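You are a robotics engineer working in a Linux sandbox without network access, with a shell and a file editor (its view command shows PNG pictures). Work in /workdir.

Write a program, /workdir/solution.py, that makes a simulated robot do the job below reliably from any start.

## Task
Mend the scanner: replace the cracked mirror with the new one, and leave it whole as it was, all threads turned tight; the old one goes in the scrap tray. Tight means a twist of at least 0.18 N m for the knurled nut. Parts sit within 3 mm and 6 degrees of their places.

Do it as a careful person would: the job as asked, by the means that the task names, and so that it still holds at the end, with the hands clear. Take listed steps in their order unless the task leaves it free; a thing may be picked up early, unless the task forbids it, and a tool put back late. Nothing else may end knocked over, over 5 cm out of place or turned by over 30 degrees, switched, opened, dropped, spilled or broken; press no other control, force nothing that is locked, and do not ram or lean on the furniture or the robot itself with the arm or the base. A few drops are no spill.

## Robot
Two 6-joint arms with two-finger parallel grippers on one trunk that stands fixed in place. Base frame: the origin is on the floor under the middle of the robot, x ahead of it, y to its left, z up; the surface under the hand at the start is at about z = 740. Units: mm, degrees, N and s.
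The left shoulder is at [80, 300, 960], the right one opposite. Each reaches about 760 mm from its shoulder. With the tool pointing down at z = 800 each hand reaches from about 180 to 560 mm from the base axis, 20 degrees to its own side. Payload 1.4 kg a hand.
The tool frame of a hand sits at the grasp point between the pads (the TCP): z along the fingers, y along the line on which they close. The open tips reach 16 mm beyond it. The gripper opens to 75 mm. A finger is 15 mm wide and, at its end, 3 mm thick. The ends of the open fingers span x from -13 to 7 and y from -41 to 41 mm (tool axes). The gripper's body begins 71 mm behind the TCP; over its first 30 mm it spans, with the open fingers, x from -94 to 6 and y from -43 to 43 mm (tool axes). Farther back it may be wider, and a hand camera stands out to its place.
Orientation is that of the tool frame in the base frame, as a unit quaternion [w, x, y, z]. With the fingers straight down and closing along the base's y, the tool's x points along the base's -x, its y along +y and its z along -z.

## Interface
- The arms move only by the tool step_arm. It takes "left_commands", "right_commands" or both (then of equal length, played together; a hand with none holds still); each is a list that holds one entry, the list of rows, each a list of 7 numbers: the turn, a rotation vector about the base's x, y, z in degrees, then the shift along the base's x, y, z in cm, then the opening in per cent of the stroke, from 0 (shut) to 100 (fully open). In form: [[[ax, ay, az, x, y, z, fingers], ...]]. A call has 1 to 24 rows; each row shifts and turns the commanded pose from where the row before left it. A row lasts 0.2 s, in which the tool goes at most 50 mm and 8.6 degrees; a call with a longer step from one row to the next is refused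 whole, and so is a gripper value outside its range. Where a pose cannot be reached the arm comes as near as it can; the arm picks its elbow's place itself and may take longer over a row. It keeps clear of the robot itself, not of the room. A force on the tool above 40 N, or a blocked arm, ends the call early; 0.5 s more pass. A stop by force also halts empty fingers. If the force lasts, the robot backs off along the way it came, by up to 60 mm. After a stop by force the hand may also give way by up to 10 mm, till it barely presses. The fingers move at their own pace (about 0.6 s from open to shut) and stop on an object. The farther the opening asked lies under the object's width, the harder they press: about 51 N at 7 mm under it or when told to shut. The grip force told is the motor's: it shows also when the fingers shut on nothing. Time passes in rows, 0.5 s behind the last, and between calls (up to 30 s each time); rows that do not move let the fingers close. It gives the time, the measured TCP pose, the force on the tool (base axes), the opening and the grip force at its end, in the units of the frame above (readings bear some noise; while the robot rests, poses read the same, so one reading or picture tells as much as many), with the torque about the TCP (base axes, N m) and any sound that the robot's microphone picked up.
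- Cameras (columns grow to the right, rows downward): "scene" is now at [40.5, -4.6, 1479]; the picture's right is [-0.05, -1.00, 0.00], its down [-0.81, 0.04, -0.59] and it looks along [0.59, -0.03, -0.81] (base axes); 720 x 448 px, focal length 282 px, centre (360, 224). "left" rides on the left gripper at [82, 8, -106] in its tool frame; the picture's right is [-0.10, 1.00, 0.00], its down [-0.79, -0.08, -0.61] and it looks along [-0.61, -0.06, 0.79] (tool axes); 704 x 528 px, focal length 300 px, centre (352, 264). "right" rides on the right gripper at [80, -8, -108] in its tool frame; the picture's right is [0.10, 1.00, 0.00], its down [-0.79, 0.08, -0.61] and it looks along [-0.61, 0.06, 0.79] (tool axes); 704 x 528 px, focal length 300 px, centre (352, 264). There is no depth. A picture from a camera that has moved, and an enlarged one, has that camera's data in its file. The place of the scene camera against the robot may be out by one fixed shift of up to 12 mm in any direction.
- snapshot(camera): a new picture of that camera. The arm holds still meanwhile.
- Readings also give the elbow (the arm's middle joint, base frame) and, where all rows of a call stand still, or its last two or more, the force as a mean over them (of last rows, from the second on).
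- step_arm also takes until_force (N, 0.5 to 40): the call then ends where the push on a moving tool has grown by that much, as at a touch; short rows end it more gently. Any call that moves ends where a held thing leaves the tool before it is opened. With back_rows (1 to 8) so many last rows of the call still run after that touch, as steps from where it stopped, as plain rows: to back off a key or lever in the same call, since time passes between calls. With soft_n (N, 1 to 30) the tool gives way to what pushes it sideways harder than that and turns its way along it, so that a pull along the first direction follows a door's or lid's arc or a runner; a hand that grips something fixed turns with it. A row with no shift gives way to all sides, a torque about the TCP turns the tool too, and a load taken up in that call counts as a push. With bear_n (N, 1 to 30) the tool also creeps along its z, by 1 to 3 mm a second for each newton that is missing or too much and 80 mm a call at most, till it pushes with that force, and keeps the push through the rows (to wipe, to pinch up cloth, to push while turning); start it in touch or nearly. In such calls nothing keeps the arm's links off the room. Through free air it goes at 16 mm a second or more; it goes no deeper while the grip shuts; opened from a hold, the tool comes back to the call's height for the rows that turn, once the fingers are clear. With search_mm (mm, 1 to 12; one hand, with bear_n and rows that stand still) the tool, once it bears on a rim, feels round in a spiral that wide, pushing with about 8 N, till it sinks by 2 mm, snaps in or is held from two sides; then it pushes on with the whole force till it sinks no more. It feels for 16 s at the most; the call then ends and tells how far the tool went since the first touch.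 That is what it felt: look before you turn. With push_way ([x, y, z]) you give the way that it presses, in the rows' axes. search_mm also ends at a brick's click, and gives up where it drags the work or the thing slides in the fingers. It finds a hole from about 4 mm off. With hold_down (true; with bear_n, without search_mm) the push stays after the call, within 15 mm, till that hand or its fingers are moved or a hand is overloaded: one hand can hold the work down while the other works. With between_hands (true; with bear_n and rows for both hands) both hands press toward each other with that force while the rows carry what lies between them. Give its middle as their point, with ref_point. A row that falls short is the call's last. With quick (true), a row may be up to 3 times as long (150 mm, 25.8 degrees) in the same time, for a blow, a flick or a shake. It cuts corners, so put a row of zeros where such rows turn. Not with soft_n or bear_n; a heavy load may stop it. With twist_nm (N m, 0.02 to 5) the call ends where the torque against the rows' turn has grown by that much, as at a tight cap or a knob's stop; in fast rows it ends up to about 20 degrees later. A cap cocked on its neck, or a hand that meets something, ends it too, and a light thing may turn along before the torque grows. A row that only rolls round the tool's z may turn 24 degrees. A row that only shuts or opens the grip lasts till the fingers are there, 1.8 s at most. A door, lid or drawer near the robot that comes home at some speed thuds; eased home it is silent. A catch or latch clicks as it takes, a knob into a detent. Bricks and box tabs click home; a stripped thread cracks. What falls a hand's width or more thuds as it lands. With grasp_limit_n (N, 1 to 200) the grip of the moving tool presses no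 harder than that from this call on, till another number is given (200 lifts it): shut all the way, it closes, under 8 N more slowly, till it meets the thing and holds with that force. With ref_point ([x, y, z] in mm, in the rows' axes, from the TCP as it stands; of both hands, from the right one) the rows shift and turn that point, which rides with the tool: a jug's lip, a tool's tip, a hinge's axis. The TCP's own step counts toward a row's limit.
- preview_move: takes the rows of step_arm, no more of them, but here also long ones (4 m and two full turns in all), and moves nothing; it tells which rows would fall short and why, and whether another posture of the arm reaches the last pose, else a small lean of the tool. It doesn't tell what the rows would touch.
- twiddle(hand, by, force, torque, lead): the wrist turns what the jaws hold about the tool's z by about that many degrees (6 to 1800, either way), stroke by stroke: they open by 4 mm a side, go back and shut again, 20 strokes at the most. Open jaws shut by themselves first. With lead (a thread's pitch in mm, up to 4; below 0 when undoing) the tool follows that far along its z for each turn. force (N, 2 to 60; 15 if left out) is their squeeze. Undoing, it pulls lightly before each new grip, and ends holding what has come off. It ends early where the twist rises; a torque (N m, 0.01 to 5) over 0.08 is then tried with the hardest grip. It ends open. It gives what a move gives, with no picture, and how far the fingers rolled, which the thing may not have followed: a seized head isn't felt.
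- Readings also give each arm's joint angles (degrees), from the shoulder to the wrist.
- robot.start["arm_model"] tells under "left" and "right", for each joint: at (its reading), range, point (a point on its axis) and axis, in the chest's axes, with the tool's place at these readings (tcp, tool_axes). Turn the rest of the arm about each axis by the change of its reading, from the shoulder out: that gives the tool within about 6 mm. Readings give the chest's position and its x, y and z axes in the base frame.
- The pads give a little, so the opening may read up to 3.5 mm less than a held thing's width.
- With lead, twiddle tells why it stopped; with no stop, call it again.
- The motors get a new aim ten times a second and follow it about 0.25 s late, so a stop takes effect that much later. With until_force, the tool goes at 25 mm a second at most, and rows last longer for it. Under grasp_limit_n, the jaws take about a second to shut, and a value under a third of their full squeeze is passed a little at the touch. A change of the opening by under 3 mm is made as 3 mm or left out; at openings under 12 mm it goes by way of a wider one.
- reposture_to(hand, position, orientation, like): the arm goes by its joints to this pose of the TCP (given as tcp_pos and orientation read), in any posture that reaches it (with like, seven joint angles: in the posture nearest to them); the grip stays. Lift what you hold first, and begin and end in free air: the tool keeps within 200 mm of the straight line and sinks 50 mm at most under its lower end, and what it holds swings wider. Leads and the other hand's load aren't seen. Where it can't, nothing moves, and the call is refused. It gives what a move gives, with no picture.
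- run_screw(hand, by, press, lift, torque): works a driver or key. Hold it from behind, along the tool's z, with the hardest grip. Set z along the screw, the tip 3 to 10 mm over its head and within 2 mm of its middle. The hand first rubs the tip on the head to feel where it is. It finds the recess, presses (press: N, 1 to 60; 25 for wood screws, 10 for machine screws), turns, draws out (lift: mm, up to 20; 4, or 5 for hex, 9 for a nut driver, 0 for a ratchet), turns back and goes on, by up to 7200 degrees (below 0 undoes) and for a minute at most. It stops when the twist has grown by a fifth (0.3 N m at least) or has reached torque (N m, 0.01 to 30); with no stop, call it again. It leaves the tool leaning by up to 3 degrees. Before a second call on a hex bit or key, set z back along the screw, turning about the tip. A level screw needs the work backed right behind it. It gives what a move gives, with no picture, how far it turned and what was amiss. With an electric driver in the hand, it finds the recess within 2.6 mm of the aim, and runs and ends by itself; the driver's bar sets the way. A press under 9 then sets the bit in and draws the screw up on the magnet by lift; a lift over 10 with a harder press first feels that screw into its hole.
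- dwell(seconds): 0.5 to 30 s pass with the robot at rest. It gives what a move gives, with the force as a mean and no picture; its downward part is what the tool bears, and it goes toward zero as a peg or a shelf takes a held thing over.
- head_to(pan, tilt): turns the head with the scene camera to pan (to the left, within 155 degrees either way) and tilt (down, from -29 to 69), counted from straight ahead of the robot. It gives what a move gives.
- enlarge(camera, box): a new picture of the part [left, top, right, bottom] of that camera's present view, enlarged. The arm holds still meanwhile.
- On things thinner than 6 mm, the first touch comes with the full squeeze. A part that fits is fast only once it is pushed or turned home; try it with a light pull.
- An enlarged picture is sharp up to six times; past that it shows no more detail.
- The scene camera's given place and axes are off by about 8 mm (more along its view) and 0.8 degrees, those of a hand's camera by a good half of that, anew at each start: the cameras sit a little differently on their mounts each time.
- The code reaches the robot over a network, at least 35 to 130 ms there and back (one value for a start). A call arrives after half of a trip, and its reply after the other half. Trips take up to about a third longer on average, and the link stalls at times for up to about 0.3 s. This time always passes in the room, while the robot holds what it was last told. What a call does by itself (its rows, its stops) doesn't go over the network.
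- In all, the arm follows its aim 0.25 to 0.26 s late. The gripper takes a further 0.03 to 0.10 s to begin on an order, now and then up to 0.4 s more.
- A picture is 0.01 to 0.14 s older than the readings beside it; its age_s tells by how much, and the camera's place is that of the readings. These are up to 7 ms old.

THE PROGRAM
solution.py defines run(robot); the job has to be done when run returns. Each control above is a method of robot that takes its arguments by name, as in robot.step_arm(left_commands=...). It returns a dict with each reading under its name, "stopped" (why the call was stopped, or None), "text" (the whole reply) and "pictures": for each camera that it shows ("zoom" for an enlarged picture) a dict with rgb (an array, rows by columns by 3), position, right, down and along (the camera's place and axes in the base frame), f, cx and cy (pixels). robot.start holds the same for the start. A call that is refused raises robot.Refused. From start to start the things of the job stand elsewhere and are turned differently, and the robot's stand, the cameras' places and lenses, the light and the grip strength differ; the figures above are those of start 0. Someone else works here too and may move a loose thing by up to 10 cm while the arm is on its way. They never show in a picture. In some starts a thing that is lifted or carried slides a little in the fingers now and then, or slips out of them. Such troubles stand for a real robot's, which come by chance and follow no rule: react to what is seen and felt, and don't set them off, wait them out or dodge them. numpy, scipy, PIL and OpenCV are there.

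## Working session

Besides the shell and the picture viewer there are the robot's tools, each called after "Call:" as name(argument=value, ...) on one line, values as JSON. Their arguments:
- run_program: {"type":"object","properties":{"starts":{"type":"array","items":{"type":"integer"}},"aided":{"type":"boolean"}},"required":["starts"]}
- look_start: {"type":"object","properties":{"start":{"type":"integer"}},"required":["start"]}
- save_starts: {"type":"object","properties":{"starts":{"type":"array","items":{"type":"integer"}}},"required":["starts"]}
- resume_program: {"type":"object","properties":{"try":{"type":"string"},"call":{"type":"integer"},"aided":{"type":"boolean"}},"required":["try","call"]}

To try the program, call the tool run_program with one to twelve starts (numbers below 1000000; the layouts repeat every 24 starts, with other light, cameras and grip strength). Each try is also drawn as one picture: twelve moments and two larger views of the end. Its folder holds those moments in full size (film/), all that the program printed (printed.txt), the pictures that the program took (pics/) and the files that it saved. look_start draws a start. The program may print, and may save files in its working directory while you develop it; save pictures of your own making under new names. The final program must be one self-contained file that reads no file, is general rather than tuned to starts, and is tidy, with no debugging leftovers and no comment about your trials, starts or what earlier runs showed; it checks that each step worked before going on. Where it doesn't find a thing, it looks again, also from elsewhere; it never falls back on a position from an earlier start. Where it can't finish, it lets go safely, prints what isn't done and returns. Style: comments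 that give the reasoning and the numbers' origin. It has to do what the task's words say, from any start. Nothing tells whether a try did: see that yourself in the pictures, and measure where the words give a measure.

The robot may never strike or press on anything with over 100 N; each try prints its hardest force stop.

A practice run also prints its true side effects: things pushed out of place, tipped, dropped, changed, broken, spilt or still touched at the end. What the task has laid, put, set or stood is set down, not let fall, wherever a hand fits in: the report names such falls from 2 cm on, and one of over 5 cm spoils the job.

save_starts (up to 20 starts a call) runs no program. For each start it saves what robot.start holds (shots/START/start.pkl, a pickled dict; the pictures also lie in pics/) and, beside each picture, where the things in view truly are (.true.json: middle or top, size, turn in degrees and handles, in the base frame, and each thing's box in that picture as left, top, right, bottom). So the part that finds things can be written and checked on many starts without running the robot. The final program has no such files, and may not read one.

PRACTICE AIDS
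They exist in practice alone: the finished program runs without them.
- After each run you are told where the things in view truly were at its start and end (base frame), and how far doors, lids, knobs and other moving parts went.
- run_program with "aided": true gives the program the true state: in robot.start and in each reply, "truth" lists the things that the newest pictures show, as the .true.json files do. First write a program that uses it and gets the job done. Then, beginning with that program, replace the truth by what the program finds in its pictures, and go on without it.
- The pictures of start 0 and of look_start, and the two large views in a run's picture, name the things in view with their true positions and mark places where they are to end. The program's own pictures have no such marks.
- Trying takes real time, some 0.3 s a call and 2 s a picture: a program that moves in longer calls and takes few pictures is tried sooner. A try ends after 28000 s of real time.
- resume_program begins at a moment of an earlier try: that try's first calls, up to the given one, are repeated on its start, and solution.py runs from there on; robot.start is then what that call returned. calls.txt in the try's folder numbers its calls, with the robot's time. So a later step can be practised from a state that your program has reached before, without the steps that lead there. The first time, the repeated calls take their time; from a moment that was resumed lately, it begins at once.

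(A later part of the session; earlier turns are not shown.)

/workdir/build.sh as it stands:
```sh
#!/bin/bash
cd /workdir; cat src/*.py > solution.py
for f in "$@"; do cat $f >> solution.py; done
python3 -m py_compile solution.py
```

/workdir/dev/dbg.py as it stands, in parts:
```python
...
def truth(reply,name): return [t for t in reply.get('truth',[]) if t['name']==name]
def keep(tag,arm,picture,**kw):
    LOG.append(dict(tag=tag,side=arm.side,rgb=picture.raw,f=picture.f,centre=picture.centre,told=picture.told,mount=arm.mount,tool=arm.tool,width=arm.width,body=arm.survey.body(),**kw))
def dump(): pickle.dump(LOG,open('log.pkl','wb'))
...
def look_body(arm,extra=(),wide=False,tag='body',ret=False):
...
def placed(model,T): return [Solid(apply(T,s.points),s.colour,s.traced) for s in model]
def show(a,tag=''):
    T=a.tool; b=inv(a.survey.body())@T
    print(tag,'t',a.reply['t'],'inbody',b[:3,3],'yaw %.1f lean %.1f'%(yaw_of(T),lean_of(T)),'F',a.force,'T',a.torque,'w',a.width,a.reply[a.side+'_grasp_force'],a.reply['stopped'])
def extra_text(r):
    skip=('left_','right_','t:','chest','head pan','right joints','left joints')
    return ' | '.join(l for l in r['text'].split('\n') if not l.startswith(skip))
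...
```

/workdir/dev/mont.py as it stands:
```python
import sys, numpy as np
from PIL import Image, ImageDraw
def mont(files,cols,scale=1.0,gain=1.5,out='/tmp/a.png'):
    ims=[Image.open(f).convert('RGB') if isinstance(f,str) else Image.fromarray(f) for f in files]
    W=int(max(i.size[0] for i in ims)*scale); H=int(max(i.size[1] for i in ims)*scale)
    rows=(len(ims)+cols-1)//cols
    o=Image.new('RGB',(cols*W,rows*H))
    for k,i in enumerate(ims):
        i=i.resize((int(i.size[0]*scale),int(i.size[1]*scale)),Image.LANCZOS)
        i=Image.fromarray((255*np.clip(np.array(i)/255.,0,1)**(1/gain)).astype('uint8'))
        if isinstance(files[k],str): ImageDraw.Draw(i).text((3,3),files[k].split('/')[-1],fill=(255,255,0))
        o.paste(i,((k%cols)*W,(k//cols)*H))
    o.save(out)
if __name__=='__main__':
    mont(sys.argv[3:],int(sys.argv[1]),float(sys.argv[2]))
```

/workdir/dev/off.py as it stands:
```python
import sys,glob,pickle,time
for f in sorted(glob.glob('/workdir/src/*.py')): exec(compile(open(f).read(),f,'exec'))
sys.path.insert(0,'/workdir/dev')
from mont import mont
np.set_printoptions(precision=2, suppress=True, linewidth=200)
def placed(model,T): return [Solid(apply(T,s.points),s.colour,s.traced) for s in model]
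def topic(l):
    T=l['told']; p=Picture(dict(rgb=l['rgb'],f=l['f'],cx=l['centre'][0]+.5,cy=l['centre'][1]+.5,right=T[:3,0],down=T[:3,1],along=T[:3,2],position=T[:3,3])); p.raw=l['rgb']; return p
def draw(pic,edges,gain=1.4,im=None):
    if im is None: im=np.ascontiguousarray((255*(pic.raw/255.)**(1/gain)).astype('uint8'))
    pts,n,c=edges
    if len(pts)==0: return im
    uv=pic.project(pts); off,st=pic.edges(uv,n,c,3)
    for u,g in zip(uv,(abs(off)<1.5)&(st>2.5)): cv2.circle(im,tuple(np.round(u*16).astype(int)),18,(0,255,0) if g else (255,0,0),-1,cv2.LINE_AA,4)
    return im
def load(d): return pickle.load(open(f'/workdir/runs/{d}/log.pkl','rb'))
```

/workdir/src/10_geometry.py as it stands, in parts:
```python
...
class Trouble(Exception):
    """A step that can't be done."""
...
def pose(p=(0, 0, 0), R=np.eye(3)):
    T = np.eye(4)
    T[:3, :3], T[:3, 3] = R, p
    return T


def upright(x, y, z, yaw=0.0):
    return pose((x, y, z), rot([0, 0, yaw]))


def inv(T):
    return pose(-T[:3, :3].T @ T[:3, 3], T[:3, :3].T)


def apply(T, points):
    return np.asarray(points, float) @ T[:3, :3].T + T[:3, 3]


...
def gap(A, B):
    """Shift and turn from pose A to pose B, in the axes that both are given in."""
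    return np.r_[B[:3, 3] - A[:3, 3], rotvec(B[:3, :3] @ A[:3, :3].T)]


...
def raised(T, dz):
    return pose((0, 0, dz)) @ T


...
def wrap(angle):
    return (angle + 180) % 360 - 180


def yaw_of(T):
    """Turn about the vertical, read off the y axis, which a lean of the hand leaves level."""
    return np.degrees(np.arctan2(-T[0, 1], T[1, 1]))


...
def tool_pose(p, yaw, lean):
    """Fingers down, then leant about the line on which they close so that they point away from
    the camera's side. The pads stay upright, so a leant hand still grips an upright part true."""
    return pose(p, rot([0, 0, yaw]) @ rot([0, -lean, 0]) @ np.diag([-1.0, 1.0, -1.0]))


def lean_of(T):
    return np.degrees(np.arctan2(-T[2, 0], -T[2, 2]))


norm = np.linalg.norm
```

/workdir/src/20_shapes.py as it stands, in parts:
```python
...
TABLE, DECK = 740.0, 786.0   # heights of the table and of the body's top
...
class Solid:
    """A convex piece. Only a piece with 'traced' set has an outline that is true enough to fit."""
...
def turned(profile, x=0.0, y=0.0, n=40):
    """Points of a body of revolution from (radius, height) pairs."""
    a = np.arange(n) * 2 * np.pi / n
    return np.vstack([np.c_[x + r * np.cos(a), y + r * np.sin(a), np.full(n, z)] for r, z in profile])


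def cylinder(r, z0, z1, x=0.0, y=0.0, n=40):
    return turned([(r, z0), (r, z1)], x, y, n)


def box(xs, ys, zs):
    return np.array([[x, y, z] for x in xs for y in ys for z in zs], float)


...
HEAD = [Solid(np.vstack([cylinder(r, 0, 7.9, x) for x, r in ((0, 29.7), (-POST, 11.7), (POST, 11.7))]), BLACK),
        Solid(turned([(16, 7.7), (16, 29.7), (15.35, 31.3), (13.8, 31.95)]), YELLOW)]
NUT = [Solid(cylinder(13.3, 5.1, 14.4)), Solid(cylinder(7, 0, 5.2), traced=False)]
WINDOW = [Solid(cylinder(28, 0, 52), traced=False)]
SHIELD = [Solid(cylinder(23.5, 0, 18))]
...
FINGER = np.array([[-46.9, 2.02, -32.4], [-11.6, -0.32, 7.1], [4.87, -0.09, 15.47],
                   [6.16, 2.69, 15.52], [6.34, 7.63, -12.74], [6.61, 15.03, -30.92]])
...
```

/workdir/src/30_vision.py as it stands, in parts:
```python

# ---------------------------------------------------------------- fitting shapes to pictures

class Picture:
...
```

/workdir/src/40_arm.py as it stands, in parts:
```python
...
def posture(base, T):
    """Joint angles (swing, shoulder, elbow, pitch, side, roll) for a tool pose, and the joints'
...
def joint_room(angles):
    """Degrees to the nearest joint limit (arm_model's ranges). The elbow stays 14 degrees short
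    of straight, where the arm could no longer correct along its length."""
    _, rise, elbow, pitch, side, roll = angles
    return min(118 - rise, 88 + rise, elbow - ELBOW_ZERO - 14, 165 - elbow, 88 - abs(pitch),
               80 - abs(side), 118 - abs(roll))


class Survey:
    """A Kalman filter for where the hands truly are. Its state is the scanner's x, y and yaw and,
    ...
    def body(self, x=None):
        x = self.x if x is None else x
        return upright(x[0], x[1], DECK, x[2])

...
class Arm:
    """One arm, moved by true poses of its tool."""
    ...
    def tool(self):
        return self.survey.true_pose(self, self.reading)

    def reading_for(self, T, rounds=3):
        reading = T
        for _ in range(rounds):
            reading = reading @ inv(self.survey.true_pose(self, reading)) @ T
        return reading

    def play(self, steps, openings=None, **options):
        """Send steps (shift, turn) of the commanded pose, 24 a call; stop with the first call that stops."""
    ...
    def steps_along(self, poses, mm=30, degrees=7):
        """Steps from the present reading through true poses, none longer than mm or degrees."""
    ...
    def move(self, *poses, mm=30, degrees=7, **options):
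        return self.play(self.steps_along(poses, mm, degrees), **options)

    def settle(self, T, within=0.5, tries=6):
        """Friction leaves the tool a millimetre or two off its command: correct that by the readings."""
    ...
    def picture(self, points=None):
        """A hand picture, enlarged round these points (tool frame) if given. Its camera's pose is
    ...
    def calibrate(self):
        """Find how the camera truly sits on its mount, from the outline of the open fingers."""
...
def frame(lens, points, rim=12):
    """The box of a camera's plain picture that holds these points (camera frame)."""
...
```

View /workdir/runs/008_start9/film.png

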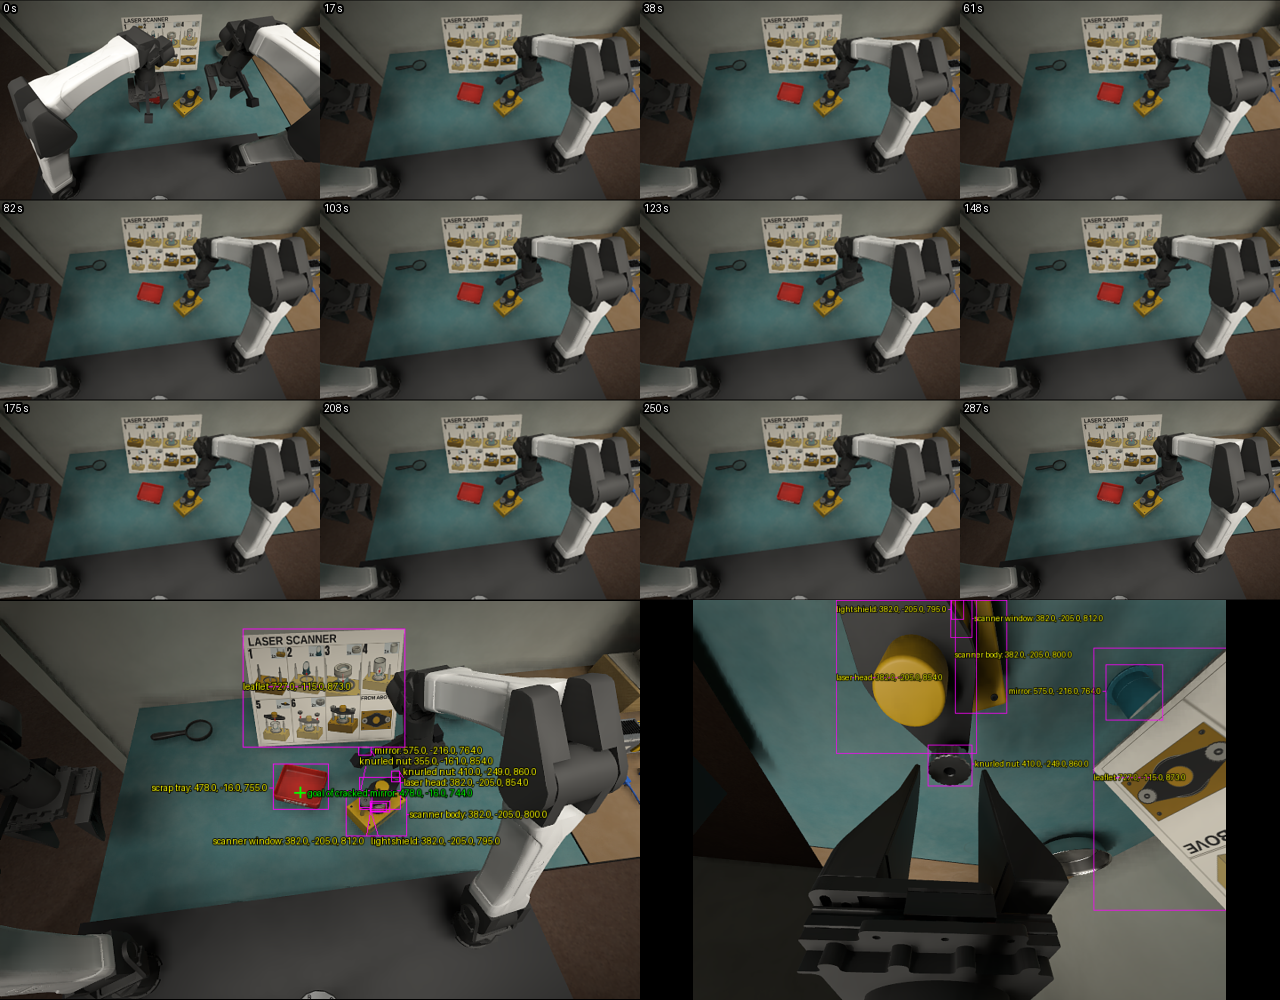

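```bash
cd /workdir && cat > src/50_planning.py <<'E'


# ---------------------------------------------------------------- planning grips and paths

def block(top, r=0.0, x=0.0, y=0.0, hx=0.0, hy=0.0):
    """An obstacle seen from above: a rectangle of half sizes hx, hy, grown by r, that reaches up to
    'top'. The hand always comes from above, so what lies under an overhang doesn't matter."""
    return [x, y, top, 0.0, hx, hy, r]


def blocks_at(blocks, T):
    blocks = np.array(blocks, float)
    blocks[:, :3] = apply(upright(*T[:3, 3], yaw_of(T)), blocks[:, :3])
    blocks[:, 3] += np.radians(yaw_of(T))
    return blocks


def distances(points, blocks):
    """Level and upward distance of each point from each block."""
    x, y, top, yaw, hx, hy, r = blocks.T
    dx, dy, c, s = points[:, :1] - x, points[:, 1:2] - y, np.cos(yaw), np.sin(yaw)
    level = np.hypot(np.maximum(abs(dx * c + dy * s) - hx, 0), np.maximum(abs(dy * c - dx * s) - hy, 0)) - r
    return np.maximum(level, 0), np.maximum(points[:, 2:] - top, 0)


def _finger_points():
    levels = np.r_[15.5:-32:-4, -40:-72:-10]
    back = np.interp(-levels, -FINGER[2::-1, 2].tolist()[0:3] + [71] if False else [-15.5, -7.1, 32.4, 71], [4, -11.6, -47, -84])
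    thick = np.interp(-levels, [-15.5, 12.7, 31, 71], [3, 7.6, 15, 26])
    return np.array([[x, y, z] for z, b, t in zip(levels, back, thick) for y in (0, t)
                     for x in np.linspace(b, 6, 2 + int((6 - b) / 5))])


FINGER_POINTS = _finger_points()
# The gripper's body, the motor behind it, and the camera with its bracket.
HAND_POINTS = np.vstack([box(np.linspace(-94, 6, 9), np.linspace(-58, 58, 9), (-71,)),
                         box((-94, -44, 6), (-58, 0, 58), (-86, -101)),
                         turned([(40, z) for z in (-125, -150, -175, -200)], -44, n=10),
                         box((66, 86, 106), (-26, 0, 26), (-96, -120, -144)),
                         box((25, 45), (-14, 14), (-112, -140))])


def hand_room(T, width, blocks):
    """How freely the hand stands, where 1 is enough: 3 mm beside and 1.5 mm under the fingers, and
    10 mm round the rest of it, which a tilt of the hand moves farther."""
    half = FINGER_POINTS + [0, width / 2, 0]
    level, up = distances(apply(T, np.vstack([half, half * [1, -1, 1]])), blocks)
    return min(np.hypot(level / 3, up / 1.5).min(), np.hypot(*distances(apply(T, HAND_POINTS), blocks)).min() / 10)


def bearing(arm, p):
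    return np.degrees(np.arctan2(p[1] - arm.base[1], p[0] - arm.base[0]))


def arm_room(arm, T):
    """As hand_room, for the joints: 1 is 4 degrees from the nearest limit."""
    return joint_room(posture(arm.base, arm.reading_for(T, 1))[0]) / 4


PINCH = np.array([0.0, 0.0, 8.0])   # the middle of the pads' wedge-shaped ends, in the tool frame


def pinching(p, yaw, lean):
    """The tool pose that has the pads' ends at p."""
    return tool_pose(p, yaw, lean) @ pose(-PINCH)


def crossing(arm, start, goal, height, extra_lean):
    """Poses from over 'start' to over 'goal', swung round the arm's base no lower than 'height'.
    The hand's yaw is counted from the arm's bearing, so the wrist never rolls through its stop."""
    ends = []
    for T in (start, goal):
        turn = bearing(arm, T[:3, 3])
        ends.append([turn, norm(T[:2, 3] - arm.base[:2]), max(T[2, 3], height), wrap(yaw_of(T) - turn), lean_of(T)])
    first, last = np.array(ends)
    n = 2 + int(max(norm(goal[:2, 3] - start[:2, 3]) / 20, abs(last - first)[3:].max() / 10))
    poses = [raised(start, first[2] - start[2, 3])]
    for s in np.arange(1, n) / n:
        turn, reach, z, yaw, lean = first + (last - first) * s
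        x, y = arm.base[:2] + reach * np.array([np.cos(np.radians(turn)), np.sin(np.radians(turn))])
        poses.append(tool_pose((x, y, z), turn + yaw, lean + extra_lean * np.sin(np.pi * s)))
    return poses + [raised(goal, last[2] - goal[2, 3])]


def route(arm, goal, blocks, load=None):
    """The lowest way to 'goal' that is free for the hand and for its load (points, tool frame):
    straight up, across, straight down. Returns the poses of the crossing."""
    start = arm.tool
    for height in np.arange(min(start[2, 3], goal[2, 3]), 1010, 12):
        for extra_lean in (0, 12):
            poses = crossing(arm, start, goal, height, extra_lean)
            if any(hand_room(T, arm.opening, blocks) < 1.8 or load is not None
                   and np.hypot(*distances(apply(T, load), blocks)).min() < 10 for T in poses):
                break
            if all(arm_room(arm, T) > 0 for T in poses[1:-1]):
                return poses
    raise Trouble(f"the {arm.side} hand finds no free way")
E
python3 - <<'E'
import re
s=open('/workdir/src/50_planning.py').read()
s=s.replace("-FINGER[2::-1, 2].tolist()[0:3] + [71] if False else ","")
open('/workdir/src/50_planning.py','w').write(s)
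E
cat > dev/p1.py <<'E'
exec(open('/workdir/dev/off.py').read())
import json
class R: pass
BODYB=[block(0,0,hx=67.5,hy=42.5)]+[b for x in(-52,52) for b in (block(52,5,x),block(74,3,x))]
HEADB=[block(8,29.7),block(8,11.7,hx=52),block(8,21,hx=26),block(32,16)]
NUTB=[block(14.4,13.3)]
FLOOR=np.array([block(TABLE,5000)])
for k in range(12):
    r=R(); r.start=pickle.load(open(f'/workdir/shots/{k}/start.pkl','rb'))
    d={t['name']:t for t in json.load(open(f'/workdir/shots/{k}/pics/000_scene.true.json'))['things']}
    S=Survey(); arms=[Arm(r,s,S) for s in('right','left')]
    B=upright(*d['scanner body']['centre'][:2],DECK,d['scanner body']['yaw'])
    t0=time.time(); out=[]
    for x in(-52,52):
        bl=np.vstack([FLOOR,blocks_at(BODYB[:2]+BODYB[3:4],B),blocks_at(HEADB,B@pose((0,0,52))),blocks_at(NUTB,B@pose((-x,0,66)))])
        p=apply(B,[x,0,71])
        for a in arms:
            best=(0,)
            for lean in range(10,46,5):
                ys=np.arange(-110,111,10); az=bearing(a,p)
                ok=np.array([arm_room(a,pinching(p+[0,0,8],az+y,lean))>1 and hand_room(pinching(p,az+y,lean),36,bl)>1 for y in ys])
                run=0
                for i,o in enumerate(ok):
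                    run=run+1 if o else 0
                    if (run-1)*10>best[0]: best=((run-1)*10,lean,int(ys[i]))
            out.append((a.side[0],int(norm(p[:2]-a.base[:2])),best))
    print(k,out,round(time.time()-t0,1))
    a=arms[0]
    if 'mirror' in d:
        p=np.r_[d['mirror']['centre'][:2],TABLE+15.5]; az=bearing(a,p); bl=np.vstack([FLOOR,blocks_at(BODYB,B)])
        print('   mirror',int(norm(p[:2]-a.base[:2])),{lean:(lambda ys:(min(ys),max(ys),len(ys)) if ys else None)([y for y in range(-110,111,10) if arm_room(a,pinching(p,az+y,lean))>1 and arm_room(a,pinching(p+[0,0,40],az+y,lean))>1 and hand_room(pinching(p,az+y,lean),44,bl)>1]) for lean in range(10,46,5)})
E
python3 dev/p1.py
```

```text
0 [('r', 442, (220, 10, 110)), ('l', 692, (0,)), ('r', 452, (220, 10, 110)), ('l', 783, (0,))] 0.4
   mirror 590 {10: None, 15: None, 20: None, 25: None, 30: None, 35: (-50, 50, 2), 40: (-50, -50, 1), 45: (-60, 60, 3)}
1 [('r', 444, (220, 10, 110)), ('l', 642, (10, 45, -10)), ('r', 442, (220, 10, 110)), ('l', 731, (0,))] 0.4
   mirror 601 {10: None, 15: None, 20: None, 25: None, 30: None, 35: None, 40: (-50, 50, 2), 45: (-50, 50, 2)}
2 [('r', 450, (220, 10, 110)), ('l', 562, (80, 30, 40)), ('r', 393, (220, 10, 110)), ('l', 624, (20, 45, -20))] 0.5
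   mirror 549 {10: None, 15: None, 20: (-50, 50, 11), 25: (-60, 60, 11), 30: (10, 60, 6), 35: (10, 70, 7), 40: (10, 70, 7), 45: (10, 70, 7)}
3 [('r', 510, (160, 20, 80)), ('l', 740, (0,)), ('r', 447, (220, 10, 110)), ('l', 768, (0,))] 0.5
   mirror 531 {10: None, 15: (-20, 60, 9), 20: (-70, 70, 11), 25: (-80, 80, 13), 30: (-10, 80, 10), 35: (-10, 80, 10), 40: (-10, 80, 10), 45: (-10, 80, 10)}
4 [('r', 496, (200, 10, 100)), ('l', 512, (160, 25, 80)), ('r', 436, (220, 10, 110)), ('l', 575, (60, 30, 30))] 0.5
   mirror 568 {10: None, 15: None, 20: None, 25: (-20, 40, 4), 30: (20, 50, 4), 35: (30, 60, 4), 40: (40, 60, 3), 45: (40, 60, 3)}
5 [('r', 582, (60, 30, 30)), ('l', 548, (100, 30, 50)), ('r', 498, (200, 10, 100)), ('l', 463, (220, 10, 110))] 0.5
   mirror 475 {10: (-110, 110, 23), 15: (-110, 110, 23), 20: (-110, 110, 23), 25: (-100, 100, 21), 30: (-100, 100, 21), 35: (-100, 100, 21), 40: (-70, 90, 17), 45: (-60, 90, 16)}
6 [('r', 462, (220, 10, 110)), ('l', 821, (0,)), ('r', 368, (220, 10, 110)), ('l', 789, (0,))] 0.5
   mirror 432 {10: (-110, 110, 20), 15: (-110, 110, 19), 20: (-110, 110, 16), 25: (-70, 100, 15), 30: (-30, 100, 14), 35: (-20, 100, 13), 40: (-20, 90, 12), 45: (-20, 90, 12)}
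7 [('r', 454, (220, 10, 110)), ('l', 517, (140, 20, 70)), ('r', 520, (140, 25, 70)), ('l', 615, (60, 45, 40))] 0.3
   mirror 421 {10: (-110, 110, 23), 15: (-110, 110, 23), 20: (-100, 110, 22), 25: (-100, 100, 20), 30: (-60, 100, 17), 35: (-60, 100, 17), 40: (-60, 90, 16), 45: (-60, 90, 16)}
8 [('r', 418, (220, 10, 110)), ('l', 527, (140, 30, 70)), ('r', 485, (220, 10, 110)), ('l', 625, (40, 45, 30))] 0.3
   mirror 387 {10: (-110, 110, 23), 15: (-110, 110, 23), 20: (-110, 110, 23), 25: (-100, 100, 21), 30: (-100, 100, 21), 35: (-100, 100, 21), 40: (-90, 90, 19), 45: (-90, 90, 19)}
9 [('r', 325, (220, 10, 110)), ('l', 546, (120, 30, 60)), ('r', 353, (220, 10, 110)), ('l', 650, (40, 45, 20))] 0.5
   mirror 521 {10: (-110, 110, 23), 15: (-90, 90, 19), 20: (-80, 80, 17), 25: (-80, 80, 14), 30: (-80, 80, 13), 35: (-80, 80, 12), 40: (-80, 80, 12), 45: (-80, 80, 10)}
10 [('r', 420, (220, 10, 110)), ('l', 516, (140, 20, 70)), ('r', 318, (220, 10, 110)), ('l', 526, (140, 30, 70))] 0.6
   mirror 544 {10: None, 15: None, 20: (-50, 50, 11), 25: (-60, 60, 13), 30: (-70, 70, 11), 35: (-70, 70, 11), 40: (-70, 70, 10), 45: (-70, 70, 10)}
11 [('r', 475, (220, 10, 110)), ('l', 715, (0,)), ('r', 421, (220, 10, 110)), ('l', 757, (0,))] 0.5
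   mirror 323 {10: (-110, 110, 23), 15: (-110, 110, 23), 20: (-100, 100, 21), 25: (-100, 100, 21), 30: (-100, 100, 21), 35: (-90, 90, 19), 40: (-90, 90, 19), 45: (-90, 80, 18)}
```

```bash
cd /workdir
cat > dev/ck.py <<'E'

import base64, zlib, io
class Proxy:
    """counts calls"""
    def __init__(s,robot,start=None,n=0):
        s._r=robot; s.start=start or robot.start; s.n=n; s.Refused=robot.Refused; s.last=s.start
    def __getattr__(s,name):
        f=getattr(s._r,name)
        def g(**kw):
            s.n+=1; s.last=f(**kw); return s.last
        return g
class _P(pickle.Pickler):
    def persistent_id(s,o):
        if isinstance(o,Proxy): return 'robot'
        if isinstance(o,type) and globals().get(o.__name__) is o and o.__module__==Proxy.__module__: return 'cls:'+o.__name__
        return None
def checkpoint(job,tag):
    r=job.robot; st={k:v for k,v in r.start.items() if k!='pictures'}
    st['pictures']={c:dict(p,rgb=np.zeros_like(p['rgb'])) for c,p in r.start['pictures'].items()}
    b=io.BytesIO(); _P(b,2).dump(job)
    open(f'state_{tag}.pkl','wb').write(zlib.compress(pickle.dumps((r.n,st,b.getvalue())),9))
    print('== checkpoint',tag,'call',r.n,'t',job.arms['right'].reply['t'])
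def restore(robot,blob):
    n,st,b=pickle.loads(zlib.decompress(base64.b64decode(blob))); r=Proxy(robot,st,n)
    class U(pickle.Unpickler):
        def persistent_load(s,i): return r if i=='robot' else globals()[i[4:]]
    return U(io.BytesIO(b)).load()
E
cat > dev/mkres.py <<'E'
import sys,base64,zlib,pickle,glob
f=glob.glob(f'/workdir/runs/{sys.argv[1]}*/state_{sys.argv[2]}.pkl')[0]
b=open(f,'rb').read()
open('/workdir/dev/res.py','w').write(f'\nSTATE={base64.b64encode(b).decode()!r}\n')
print(f,'call',pickle.loads(zlib.decompress(b))[0],len(b))
E
cat > dev/j0.py <<'E'

BODYB=[block(0,0,hx=67.5,hy=42.5),block(4.7,32.6)]+[b for x in(-52,52) for b in (block(52,5,x),block(74,3,x))]
class Part:
    def __init__(s,name,model,blocks,width,pinch,seat,lift):
        s.name,s.model,s.blocks,s.width,s.pinch,s.seat,s.lift=name,model,blocks,width,pinch,seat,lift
        s.T=None; s.held=None
        s.foot=np.vstack([turned([(b[6],0)],x,n=12) for b in blocks for x in(-b[4],b[4])])
class Job:
    def __init__(s,robot):
        s.robot=robot; s.survey=Survey(); s.arms={k:Arm(robot,k,s.survey) for k in('left','right')}
        s.nuts=[Part('nut',NUT,[block(14.4,13.3)],26.6,11,pose((x,0,60)),25) for x in(52,-52)]
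        s.head=Part('head',HEAD,[block(8,29.7),block(8,11.7,hx=52),block(8,21,hx=26),block(32,16)],32,19,pose((0,0,52)),30)
        s.window=Part('window',WINDOW,[block(52,28)],56,36,pose((0,0,0)),55)
        s.shield=Part('shield',SHIELD,[block(18,23.5)],47,15.5,pose((0,0,0)),55)
        s.old=Part('old',[Solid(cylinder(14.5,0,48),traced=False)],[block(3,19.5),block(48,14.5)],29,15.5,pose((0,0,0)),40)
        s.new=Part('new',[Solid(cylinder(14.5,0,48),traced=False)],[block(3,19.5),block(48,14.5)],29,15.5,pose((0,0,0)),40)
        s.parts=s.nuts+[s.head,s.window,s.shield,s.old,s.new]; s.fixed=[block(TABLE,5000)]
    def place(s,part):
        if part.held is not None: return part.held[0].tool@part.held[1]
        return s.survey.body()@part.seat if part.T is None else part.T
    def blocks(s,*without):
        return np.vstack([s.fixed,blocks_at(BODYB,s.survey.body())]+[blocks_at(p.blocks,s.place(p)) for p in s.parts if p not in without and p.held is None])
    def extras(s):
        B=inv(s.survey.body())
        return [x for p in s.parts if p.T is None or p.held is not None for x in placed(p.model,B@s.place(p)@pose((0,0,.1)))]
    def look(s,arm,tag='body',wide=False): return look_body(arm,s.extras(),wide,tag)
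    def travel(s,arm,goal,part=None):
        load=None if part is None else apply(part.held[1],part.foot)
        poses=route(arm,goal,s.blocks(),load)
        if poses[0][2,3]-arm.tool[2,3]>3: arm.move(poses[0])
        ok=arm.move(*poses[1:],goal,mm=35,degrees=8)
        if not ok: print('TRAVEL STOP',arm.reply['stopped'],extra_text(arm.reply)[:200])
    def grasp_for(s,arm,part,places):
        best=None; bl=s.blocks(part)
        for lean in range(10,46,5):
            tot=0; ys=[]
            for T in places:
                p=apply(T,[0,0,part.pinch]); az=bearing(arm,p)
                sc=[(min(1.5,arm_room(arm,pinching(p,az+y,lean)),arm_room(arm,pinching(p+[0,0,part.lift],az+y,lean)),hand_room(pinching(p,az+y,lean),part.width+12,bl))-abs(y)/400,y) for y in range(-100,101,10)]
                ys.append(max(sc))
            tot=min(ys)[0]-abs(lean-15)/100
            if best is None or tot>best[0]: best=(tot,lean,[y for _,y in ys])
        print('grasp',part.name,best); return best[1],best[2]
    def near(s,arm,tag,T,r=45,h=60):
        pic=arm.picture(apply(inv(arm.tool)@T,box((-r,r),(-r,r),(-3,h)))); keep(tag,arm,pic,P=T); return pic
    def pick(s,arm,part,lean,yaw):
        def G(dz=0):
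            p=apply(s.place(part),[0,0,part.pinch]); return pinching(p+[0,0,dz],bearing(arm,p)+yaw,lean)
        top=max(b[2] for b in part.blocks); over=top-part.pinch+22
        arm.opening=min(75,part.width+14); s.travel(arm,G(over))
        if part.T is None: s.look(arm,'pre_'+part.name)
        else: s.near(arm,'pre_'+part.name,s.place(part))
        arm.settle(G(over),0.8,3); arm.move(G(),mm=10); arm.settle(G(),0.7,3); show(arm,'at')
        arm.play([np.zeros(6)]*3,[part.width-5.5]*3); show(arm,'gripped')
        part.held=(arm,inv(G())@s.place(part))
        arm.move(G(8),mm=4); arm.move(G(part.lift),mm=10); show(arm,'lifted')
        s.near(arm,'held_'+part.name,s.place(part),32 if part is not s.head else 65,top)
    def put(s,arm,part,T,lean,yaw,over=3,force=None):
        p=apply(T,[0,0,part.pinch]); G=pinching(p,bearing(arm,p)+yaw,lean)
        s.travel(arm,raised(G,20),part); arm.settle(raised(G,20),0.8,2); show(arm,'above')
        s.near(arm,'held2_'+part.name,s.place(part),32 if part is not s.head else 65,max(b[2] for b in part.blocks))
        arm.move(raised(G,6),mm=7)
        if force: arm.move(raised(G,-8),mm=2,until_force=force); print('  touch',gap(G,arm.tool)[:3],arm.force,arm.reply['stopped'])
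        else:
            for k in range(5):
                arm.play([np.r_[0,0,-2.5,0,0,0],np.zeros(6),np.zeros(6)]); print('  down cmd',6-2.5*(k+1),gap(G,arm.tool)[:3],arm.force,arm.reply['stopped'])
            arm.play([np.r_[0,0,max(0,6.5+gap(G,arm.tool)[2]-1),0,0,0]])
        T=s.place(part); part.held=None; part.T=upright(T[0,3],T[1,3],p[2]-part.pinch,yaw_of(T))
        arm.play([np.zeros(6)]*3,[min(75,part.width+14)]*3)
        top=max(b[2] for b in part.blocks)
        arm.move(raised(G,top-part.pinch+22),mm=12); s.near(arm,'put_'+part.name,part.T,45 if part is not s.head else 70)
        r=s.robot.snapshot(camera=arm.side); print('  put',part.T[:3,3],[(t['name'],t['centre'],t['yaw'],t['tilt']) for t in r['truth'] if 'centre' in t and norm(np.array(t['centre'][:2])-part.T[:2,3])<40])
    def nut_grasp(s,arm,nut,yaw,lean,rise=0):
        p=apply(s.survey.body()@nut.seat,[0,0,nut.pinch+rise]); return pinching(p,bearing(arm,p)+yaw,lean)
    def undo(s,arm,nut,lean=15,A=100):
        G=lambda y,h=0:s.nut_grasp(arm,nut,y,lean,h)
        arm.opening=40; s.travel(arm,G(-A,25)); s.look(arm); arm.settle(G(-A,25),0.8,3); arm.move(G(-A),mm=8); h=0
        while True:
            arm.settle(G(-A,h),0.8,2)
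            ys=np.linspace(-A,A,14); st=arm.steps_along([G(y,min(6,h+(y+A)/360)) for y in ys[1:]],60,25)
            arm.play([np.zeros(6)]*2+st,[22.5]*(2+len(st)),quick=True); h+=2*A/360
            if h>6.6: break
            st=arm.steps_along([G(y,min(6,h)) for y in np.linspace(A,-A,10)[1:]],80,25)
            arm.play([np.zeros(6)]*2+st,[38]*(2+len(st)),quick=True)
        nut.held=(arm,inv(G(A,6))@raised(s.survey.body()@nut.seat,6))
        for dz in(8,10,14,31): arm.move(G(A,dz),mm=4); print('  lift',dz,gap(G(A,dz),arm.tool)[:3],arm.force,arm.width)
        s.near(arm,'held_nut',s.place(nut),25,15); s.look(arm)
def opening(robot):
    job=Job(robot); S=job.survey; a=job.arms['right']; other=job.arms['left']
    other.move(tool_pose([280,380,990],0,0))
    t=truth(robot.start,'scanner body')[0]; S.x[:3]=[*t['centre'][:2],t['yaw']]
    c=np.array(t['centre']); az=bearing(a,c)
    t=truth(robot.start,'mirror')[0]; job.new.T=upright(*t['centre'][:2],TABLE,t['yaw'])
    t=truth(robot.start,'scrap tray')[0]; job.tray=upright(*t['centre'][:2],TABLE,t['yaw'])
    job.fixed+=list(blocks_at([block(30,1.5,x,0,0,54) for x in(-64,64)]+[block(30,1.5,0,y,64,0) for y in(-54,54)],job.tray))
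    for k,(dy,l) in enumerate(((0,20),(45,10),(-45,10))):
        a.move(tool_pose([c[0],c[1],880],az+dy,l)@pose((0,0,-50)))
        if k==0: f=a.calibrate(); print('calib',f.share,gap(a.nominal,a.mount))
        job.look(a,wide=k<2)
        if k:
            sc=Picture(robot.start['pictures']['scene']); keep('hand',a,Picture(robot.enlarge(camera='scene',box=frame(robot.start['pictures']['scene'],apply(inv(sc.told)@a.tool,np.vstack([HAND_POINTS,FINGER_POINTS]))))['pictures']['zoom']))
    return job
E
cat > dev/e7.py <<'E'
def run(robot):
    try: main(Proxy(robot))
    finally: dump()
def main(robot):
    job=opening(robot); a=job.arms['right']
    spots=[(345,-440),(390,-470),(440,-400),(360,-350),(450,-310)]
    for k,n in enumerate(job.nuts):
        job.undo(a,n); checkpoint(job,f'nut{k}')
        job.put(a,n,upright(*spots[k],TABLE),15,[0],force=(None,4)[k]) if False else job.put(a,n,upright(*spots[k],TABLE),15,0,force=(None,4)[k])
    checkpoint(job,'nutsoff')
    for k,p in enumerate((job.head,job.window,job.shield,job.old)):
        T=upright(*spots[k+2],TABLE) if k<3 else raised(job.tray,4)
        lean,ys=job.grasp_for(a,p,[job.place(p),T])
        job.pick(a,p,lean,ys[0]); job.look(a,'off_'+p.name)
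        job.put(a,p,T,lean,ys[1],force=(None,3,5,4)[k]); checkpoint(job,p.name)
E
./build.sh dev/dbg.py dev/ck.py dev/j0.py dev/e7.py
```

```text
(no output)
```

Call:
run_program(starts=[9], aided=true)

```text
start 9: the program ran to its end; ended at 381 s after 231 calls; force stops 1, the hardest at 40 N; side effects: none; picture: runs/009_start9/film.png
truly, at the start (base frame, mm): scanner body middle [382.0, -205.0, 800.0], turned -58.0 degrees; mirror middle [575.0, -216.0, 764.0], turned 86.0 degrees; light shield middle [382.0, -205.0, 795.0], turned -58.0 degrees; scanner window middle [382.0, -205.0, 812.0], turned -58.0 degrees; laser head middle [382.0, -205.0, 854.0], turned -58.0 degrees; knurled nut middle [355.0, -161.0, 854.0], turned -58.0 degrees; knurled nut middle [410.0, -249.0, 854.0], turned -58.0 degrees; cracked mirror middle [382.0, -205.0, 810.0], turned -58.0 degrees; scan scrap top [478.0, -16.0, 744.0], turned -112.0 degrees; scrap tray middle [478.0, -16.0, 755.0], turned -112.0 degrees
truly, at the end (base frame, mm): scanner body middle [381.0, -209.0, 800.0], turned -56.0 degrees; light shield middle [442.0, -318.0, 749.0], turned -135.0 degrees; scanner window middle [350.0, -353.0, 766.0], turned -55.0 degrees; laser head middle [430.0, -403.0, 756.0], turned -90.0 degrees; knurled nut middle [380.0, -472.0, 747.0], turned 23.0 degrees; knurled nut middle [335.0, -441.0, 747.0], turned 40.0 degrees; cracked mirror middle [471.0, -27.0, 768.0], turned -39.0 degrees; scan scrap top [478.0, -16.0, 744.0], turned -112.0 degrees; scrap tray middle [478.0, -16.0, 755.0], turned -112.0 degrees; leaflet middle [727.0, -115.0, 873.0], turned -94.0 degrees; magnifying glass middle [730.0, 340.0, 749.0], turned -85.0 degrees
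 by as much as was asked; the commanded pose now lies on the row's line, as far along as the tool got
  put [ 358.29 -350.65  740.  ] [('scanner window', [350.0, -353.0, 766.0], -55.0, 0)]
== checkpoint window call 187 t 326.6
grasp shield (np.float64(1.2600946881445605), 15, [-30, -90])
  body 183 0.98 innov [-0.16  0.42 -1.28 -0.03 -0.12 -0.2 ] body [ 387.92 -201.4   -58.2 ]
at t 337.2 inbody [ 1.37 -6.71 21.53] yaw -13.8 lean 14.8 F [-13.6   2.3  27.4] T [-1.15 -1.74 -0.43] w 61.2 1.2 None
gripped t 338.0 inbody [-0.66 -7.36 25.06] yaw -14.7 lean 14.5 F [-13.04   1.87  26.43] T [-0.29 -0.21 -0.08] w 46.0 29.1 stopped in row 1 (right hand): the force on the tool passed its limit at 40 N (the readings are from after the stop); the commanded pose is now the measured one
lifted t 340.8 inbody [-1.09 -8.1  83.6 ] yaw -13.4 lean 14.9 F [ 1.1  0.4 -2.6] T [ 0.   -0.02  0.02] w 46.0 34.9 None
  body 167 0.84 innov [ 2.34 -2.68  0.89 -0.07 -0.06  2.87] body [ 386.81 -204.82  -55.34]
above t 349.1 inbody [120.67  -6.51  -2.19] yaw -91.6 lean 14.9 F [-6.1 -0.5  2.3] T [-0.01 -0.02  0.01] w 46.0 36.0 None
  touch [-0.08  1.78  5.18] [2.7 1.2 0.5] stopped in row 5 (right hand): the force on the tool changed by as much as was asked; the commanded pose now lies on the row's line, as far along as the tool got
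  put [ 449.94 -308.15  740.  ] [('light shield', [442.0, -318.0, 749.0], -135.0, 0)]
== checkpoint shield call 211 t 354.2
grasp old (1.45, 10, [0, 0])
  body 175 0.99 innov [-0.81  0.41 -0.48  0.16  0.05  0.32] body [ 386.59 -204.59  -55.17]
at t 364.7 inbody [-0.67 -0.83 23.03] yaw 16.4 lean 10.4 F [ 0.1 -0.5  1.3] T [-0.03  0.07  0.03] w 43.0 0.1 None
gripped t 366.6 inbody [-0.19 -0.67 22.93] yaw 16.4 lean 10.4 F [ 0.06 -0.08  1.47] T [0.01 0.04 0.02] w 28.8 36.7 None
lifted t 369.4 inbody [-0.63 -1.71 68.75] yaw 16.5 lean 9.9 F [ 0.4 -0.2 -2.1] T [ 0.03 -0.03  0.02] w 28.8 36.4 None
  body 175 0.97 innov [-0.07  0.25  0.5   0.19 -0.1   0.09] body [ 386.7  -204.51  -55.15]
above t 375.3 inbody [-102.25  182.07    1.06] yaw 34.2 lean 9.7 F [-4.3 -3.1 -0.3] T [0.03 0.   0.02] w 28.8 36.0 None
  touch [-1.39 -0.67  5.08] [ 0.3  0.1 -1.1] stopped in row 2 (right hand): the force on the tool changed by as much as was asked; the commanded pose now lies on the row's line, as far along as the tool got
  put [476.74 -16.61 744.  ] [('cracked mirror', [471.0, -27.0, 768.0], -39.0, 0), ('scrap tray', [478.0, -16.0, 755.0], -112.0, 0)]
== checkpoint old call 231 t 380.4
```

```bash
cd /workdir; cut -c1-170 runs/009_start9/printed.txt | sed -n '1,95p' | sed 's/stopped in row/SIR/'; python3 - <<'E'
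exec(open('/workdir/dev/off.py').read())
L=load('009_start9'); print([(i,l['tag']) for i,l in enumerate(L)])
mont([l['rgb'] for l in L if l['tag'].startswith(('held_','put_','hand'))][:16],4,0.6)
E
```

```text
calib 0.9545454545454546 [-3.49  5.27 -1.33 -0.52 -0.11  0.18]
  body 266 0.99 innov [ 5.89 -5.95 -2.43 -2.76 -1.28  0.62] body [ 389.91 -199.2   -56.95]
  body 269 0.98 innov [-0.8   0.27  0.15  0.14  0.23  0.09] body [ 390.03 -199.65  -57.53]
  body 295 0.98 innov [ 0.31 -0.96 -0.06 -0.07  0.1  -0.33] body [ 389.91 -200.09  -57.97]
  body 231 0.89 innov [ 0.97 -0.34  0.23 -0.1   0.1  -0.15] body [ 389.7  -200.55  -58.02]
  lift 8 [ 0.15 -0.31  0.14] [-3.3 -0.2 -0.6] 25.9
  lift 10 [ 0.25 -0.21 -1.09] [ 3.5 -0.3  0.4] 25.9
  lift 14 [ 0.84  0.89 -0.3 ] [-3.7 -0.4 -2. ] 25.9
  lift 31 [-0.46 -0.01  0.98] [-6.  -0.1 -0.8] 25.9
  body 202 0.88 innov [ 1.6  -1.41  0.07  0.11 -0.03 -0.24] body [ 388.75 -201.25  -58.09]
== checkpoint nut0 call 60 t 122.2
above t 131.3 inbody [ 178.08 -164.49   -6.68] yaw -26.3 lean 15.0 F [ 1.2  0.  -1.6] T [-0.02 -0.01 -0.04] w 25.9 23.6 None
  down cmd 3.5 [-0.9  -0.13  5.18] [0.39 0.48 1.89] None
  down cmd 1.0 [-1.39 -0.04  2.68] [0.37 0.09 1.59] None
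  down cmd -1.5 [-1.47  0.05  0.18] [-0.31  0.41  1.35] None
  down cmd -4.0 [-1.86 -0.06 -1.23] [-1.08  0.96  8.5 ] None
  down cmd -6.5 [-1.35  1.08 -2.23] [-4.19  1.76 12.39] None
  put [ 343.69 -438.95  740.  ] [('knurled nut', [335.0, -441.0, 747.0], 40.0, 0)]
  body 251 0.99 innov [-0.81 -0.48  0.09 -0.02  0.18 -0.07] body [ 388.34 -201.39  -58.11]
  lift 8 [-0.28  0.36 -1.02] [ 0.4 -0.2 -1.4] 25.6
  lift 10 [-0.42  0.95  0.16] [-2.  -0.9 -1.7] 25.6
  lift 14 [ 1.18 -0.08  0.15] [-1.2 -0.3 -1.9] 25.6
  lift 31 [-1.26 -0.75 -0.63] [ 0.8  0.5 -1.4] 25.6
  body 213 0.87 innov [ 0.49 -0.18  1.48  0.36 -0.07  0.  ] body [ 388.46 -201.46  -58.16]
== checkpoint nut1 call 123 t 249.3
above t 260.5 inbody [ 226.81 -141.22   -7.44] yaw -27.0 lean 14.6 F [-1.7 -0.1  0.9] T [ 0.06  0.   -0.01] w 25.6 23.5 None
  touch [-0.21  0.97  3.78] [-1.1  1.  -1. ] SIR 3 (right hand): the force on the tool changed by as much as was asked; the commanded pose now lies on the row'
  put [ 389.75 -469.11  740.  ] [('knurled nut', [380.0, -472.0, 747.0], 23.0, 0)]
== checkpoint nutsoff call 134 t 265.2
grasp head (1.5, 15, [0, 0])
  body 282 0.99 innov [ 0.39  0.31 -0.36  0.26 -0.15 -0.25] body [ 388.5  -201.44  -58.2 ]
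at t 276.0 inbody [-0.57 -2.47 78.45] yaw 16.4 lean 15.0 F [0.  0.3 0.9] T [-0.03  0.02 -0.05] w 45.8 0.0 None
gripped t 277.4 inbody [-0.8  -2.45 78.42] yaw 16.5 lean 14.9 F [0.06 0.51 0.24] T [ 0.03  0.   -0.03] w 30.8 35.1 None
lifted t 279.6 inbody [ -0.31  -3.16 115.66] yaw 16.6 lean 15.1 F [-3.4 -1.  -2.2] T [ 0.05 -0.04  0.07] w 30.8 35.8 None
  body 288 0.93 innov [ 0.4   0.26  0.12 -0.19 -0.15 -0.01] body [ 388.58 -201.34  -58.22]
above t 286.1 inbody [195.65 -62.42   0.75] yaw -15.0 lean 15.0 F [-2.5  1.8 -0.8] T [-0.03 -0.03 -0.02] w 30.8 35.5 None
  down cmd 3.5 [-2.45 -0.12  2.72] [-0.65  0.62 -0.93] None
  down cmd 1.0 [-1.43 -0.22  1.14] [-0.9   0.4   0.98] None
  down cmd -1.5 [-2.61  0.08 -0.98] [-0.19  0.32  3.09] None
  down cmd -4.0 [-2.8  -0.33 -1.49] [-2.23  2.52  6.58] None
  down cmd -6.5 [-2.4  -0.13 -2.19] [-5.18  2.21 10.12] None
  put [ 437.6  -400.51  740.  ] [('laser head', [430.0, -403.0, 756.0], -90.0, 0)]
== checkpoint head call 161 t 296.7
grasp window (1.425, 15, [-30, 0])
  body 168 0.97 innov [ 0.05  0.45 -0.54  0.52 -0.24 -0.1 ] body [ 388.45 -201.38  -58.2 ]
at t 310.5 inbody [-1.05 -0.23 43.4 ] yaw -13.1 lean 15.2 F [-1.2  0.1  0.1] T [ 0.01 -0.03 -0.01] w 69.8 0.0 None
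gripped t 311.9 inbody [-0.96  0.3  43.87] yaw -13.1 lean 15.0 F [-1.33 -0.24 -0.12] T [0.   0.07 0.04] w 55.0 35.4 None
lifted t 314.6 inbody [ -0.3   -1.04 106.16] yaw -13.1 lean 15.2 F [-3.3 -0.5 -2.6] T [ 0.06 -0.01  0.02] w 55.0 35.5 None
  body 162 0.96 innov [-0.48  0.04  0.53 -0.19 -0.09 -0.11] body [ 388.3  -201.36  -58.2 ]
above t 321.5 inbody [ 109.55 -103.54   18.04] yaw -9.4 lean 14.9 F [-0.7 -0.8 -1.7] T [-0.04 -0.03  0.02] w 55.0 35.4 None
  touch [-1.58 -0.61  5.57] [ 1.1  0.1 -1.2] SIR 3 (right hand): the force on the tool changed by as much as was asked; the commanded pose now lies on the row'
  put [ 358.29 -350.65  740.  ] [('scanner window', [350.0, -353.0, 766.0], -55.0, 0)]
== checkpoint window call 187 t 326.6
grasp shield (np.float64(1.2600946881445605), 15, [-30, -90])
  body 183 0.98 innov [-0.16  0.42 -1.28 -0.03 -0.12 -0.2 ] body [ 387.92 -201.4   -58.2 ]
at t 337.2 inbody [ 1.37 -6.71 21.53] yaw -13.8 lean 14.8 F [-13.6   2.3  27.4] T [-1.15 -1.74 -0.43] w 61.2 1.2 None
gripped t 338.0 inbody [-0.66 -7.36 25.06] yaw -14.7 lean 14.5 F [-13.04   1.87  26.43] T [-0.29 -0.21 -0.08] w 46.0 29.1 SIR 1 (right hand): the force on the 
lifted t 340.8 inbody [-1.09 -8.1  83.6 ] yaw -13.4 lean 14.9 F [ 1.1  0.4 -2.6] T [ 0.   -0.02  0.02] w 46.0 34.9 None
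  body 167 0.84 innov [ 2.34 -2.68  0.89 -0.07 -0.06  2.87] body [ 386.81 -204.82  -55.34]
above t 349.1 inbody [120.67  -6.51  -2.19] yaw -91.6 lean 14.9 F [-6.1 -0.5  2.3] T [-0.01 -0.02  0.01] w 46.0 36.0 None
  touch [-0.08  1.78  5.18] [2.7 1.2 0.5] SIR 5 (right hand): the force on the tool changed by as much as was asked; the commanded pose now lies on the row's l
  put [ 449.94 -308.15  740.  ] [('light shield', [442.0, -318.0, 749.0], -135.0, 0)]
== checkpoint shield call 211 t 354.2
grasp old (1.45, 10, [0, 0])
  body 175 0.99 innov [-0.81  0.41 -0.48  0.16  0.05  0.32] body [ 386.59 -204.59  -55.17]
at t 364.7 inbody [-0.67 -0.83 23.03] yaw 16.4 lean 10.4 F [ 0.1 -0.5  1.3] T [-0.03  0.07  0.03] w 43.0 0.1 None
gripped t 366.6 inbody [-0.19 -0.67 22.93] yaw 16.4 lean 10.4 F [ 0.06 -0.08  1.47] T [0.01 0.04 0.02] w 28.8 36.7 None
lifted t 369.4 inbody [-0.63 -1.71 68.75] yaw 16.5 lean 9.9 F [ 0.4 -0.2 -2.1] T [ 0.03 -0.03  0.02] w 28.8 36.4 None
  body 175 0.97 innov [-0.07  0.25  0.5   0.19 -0.1   0.09] body [ 386.7  -204.51  -55.15]
above t 375.3 inbody [-102.25  182.07    1.06] yaw 34.2 lean 9.7 F [-4.3 -3.1 -0.3] T [0.03 0.   0.02] w 28.8 36.0 None
  touch [-1.39 -0.67  5.08] [ 0.3  0.1 -1.1] SIR 2 (right hand): the force on the tool changed by as much as was asked; the commanded pose now lies on the row'
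  put [476.74 -16.61 744.  ] [('cracked mirror', [471.0, -27.0, 768.0], -39.0, 0), ('scrap tray', [478.0, -16.0, 755.0], -112.0, 0)]
== checkpoint old call 231 t 380.4
[(0, 'body'), (1, 'body'), (2, 'hand'), (3, 'body'), (4, 'hand'), (5, 'body'), (6, 'held_nut'), (7, 'body'), (8, 'held2_nut'), (9, 'put_nut'), (10, 'body'), (11, 'held_nut'), (12, 'body'), (13, 'held2_nut'), (14, 'put_nut'), (15, 'pre_head'), (16, 'held_head'), (17, 'off_head'), (18, 'held2_head'), (19, 'put_head'), (20, 'pre_window'), (21, 'held_window'), (22, 'off_window'), (23, 'held2_window'), (24, 'put_window'), (25, 'pre_shield'), (26, 'held_shield'), (27, 'off_shield'), (28, 'held2_shield'), (29, 'put_shield'), (30, 'pre_old'), (31, 'held_old'), (32, 'off_old'), (33, 'held2_old'), (34, 'put_old')]
```

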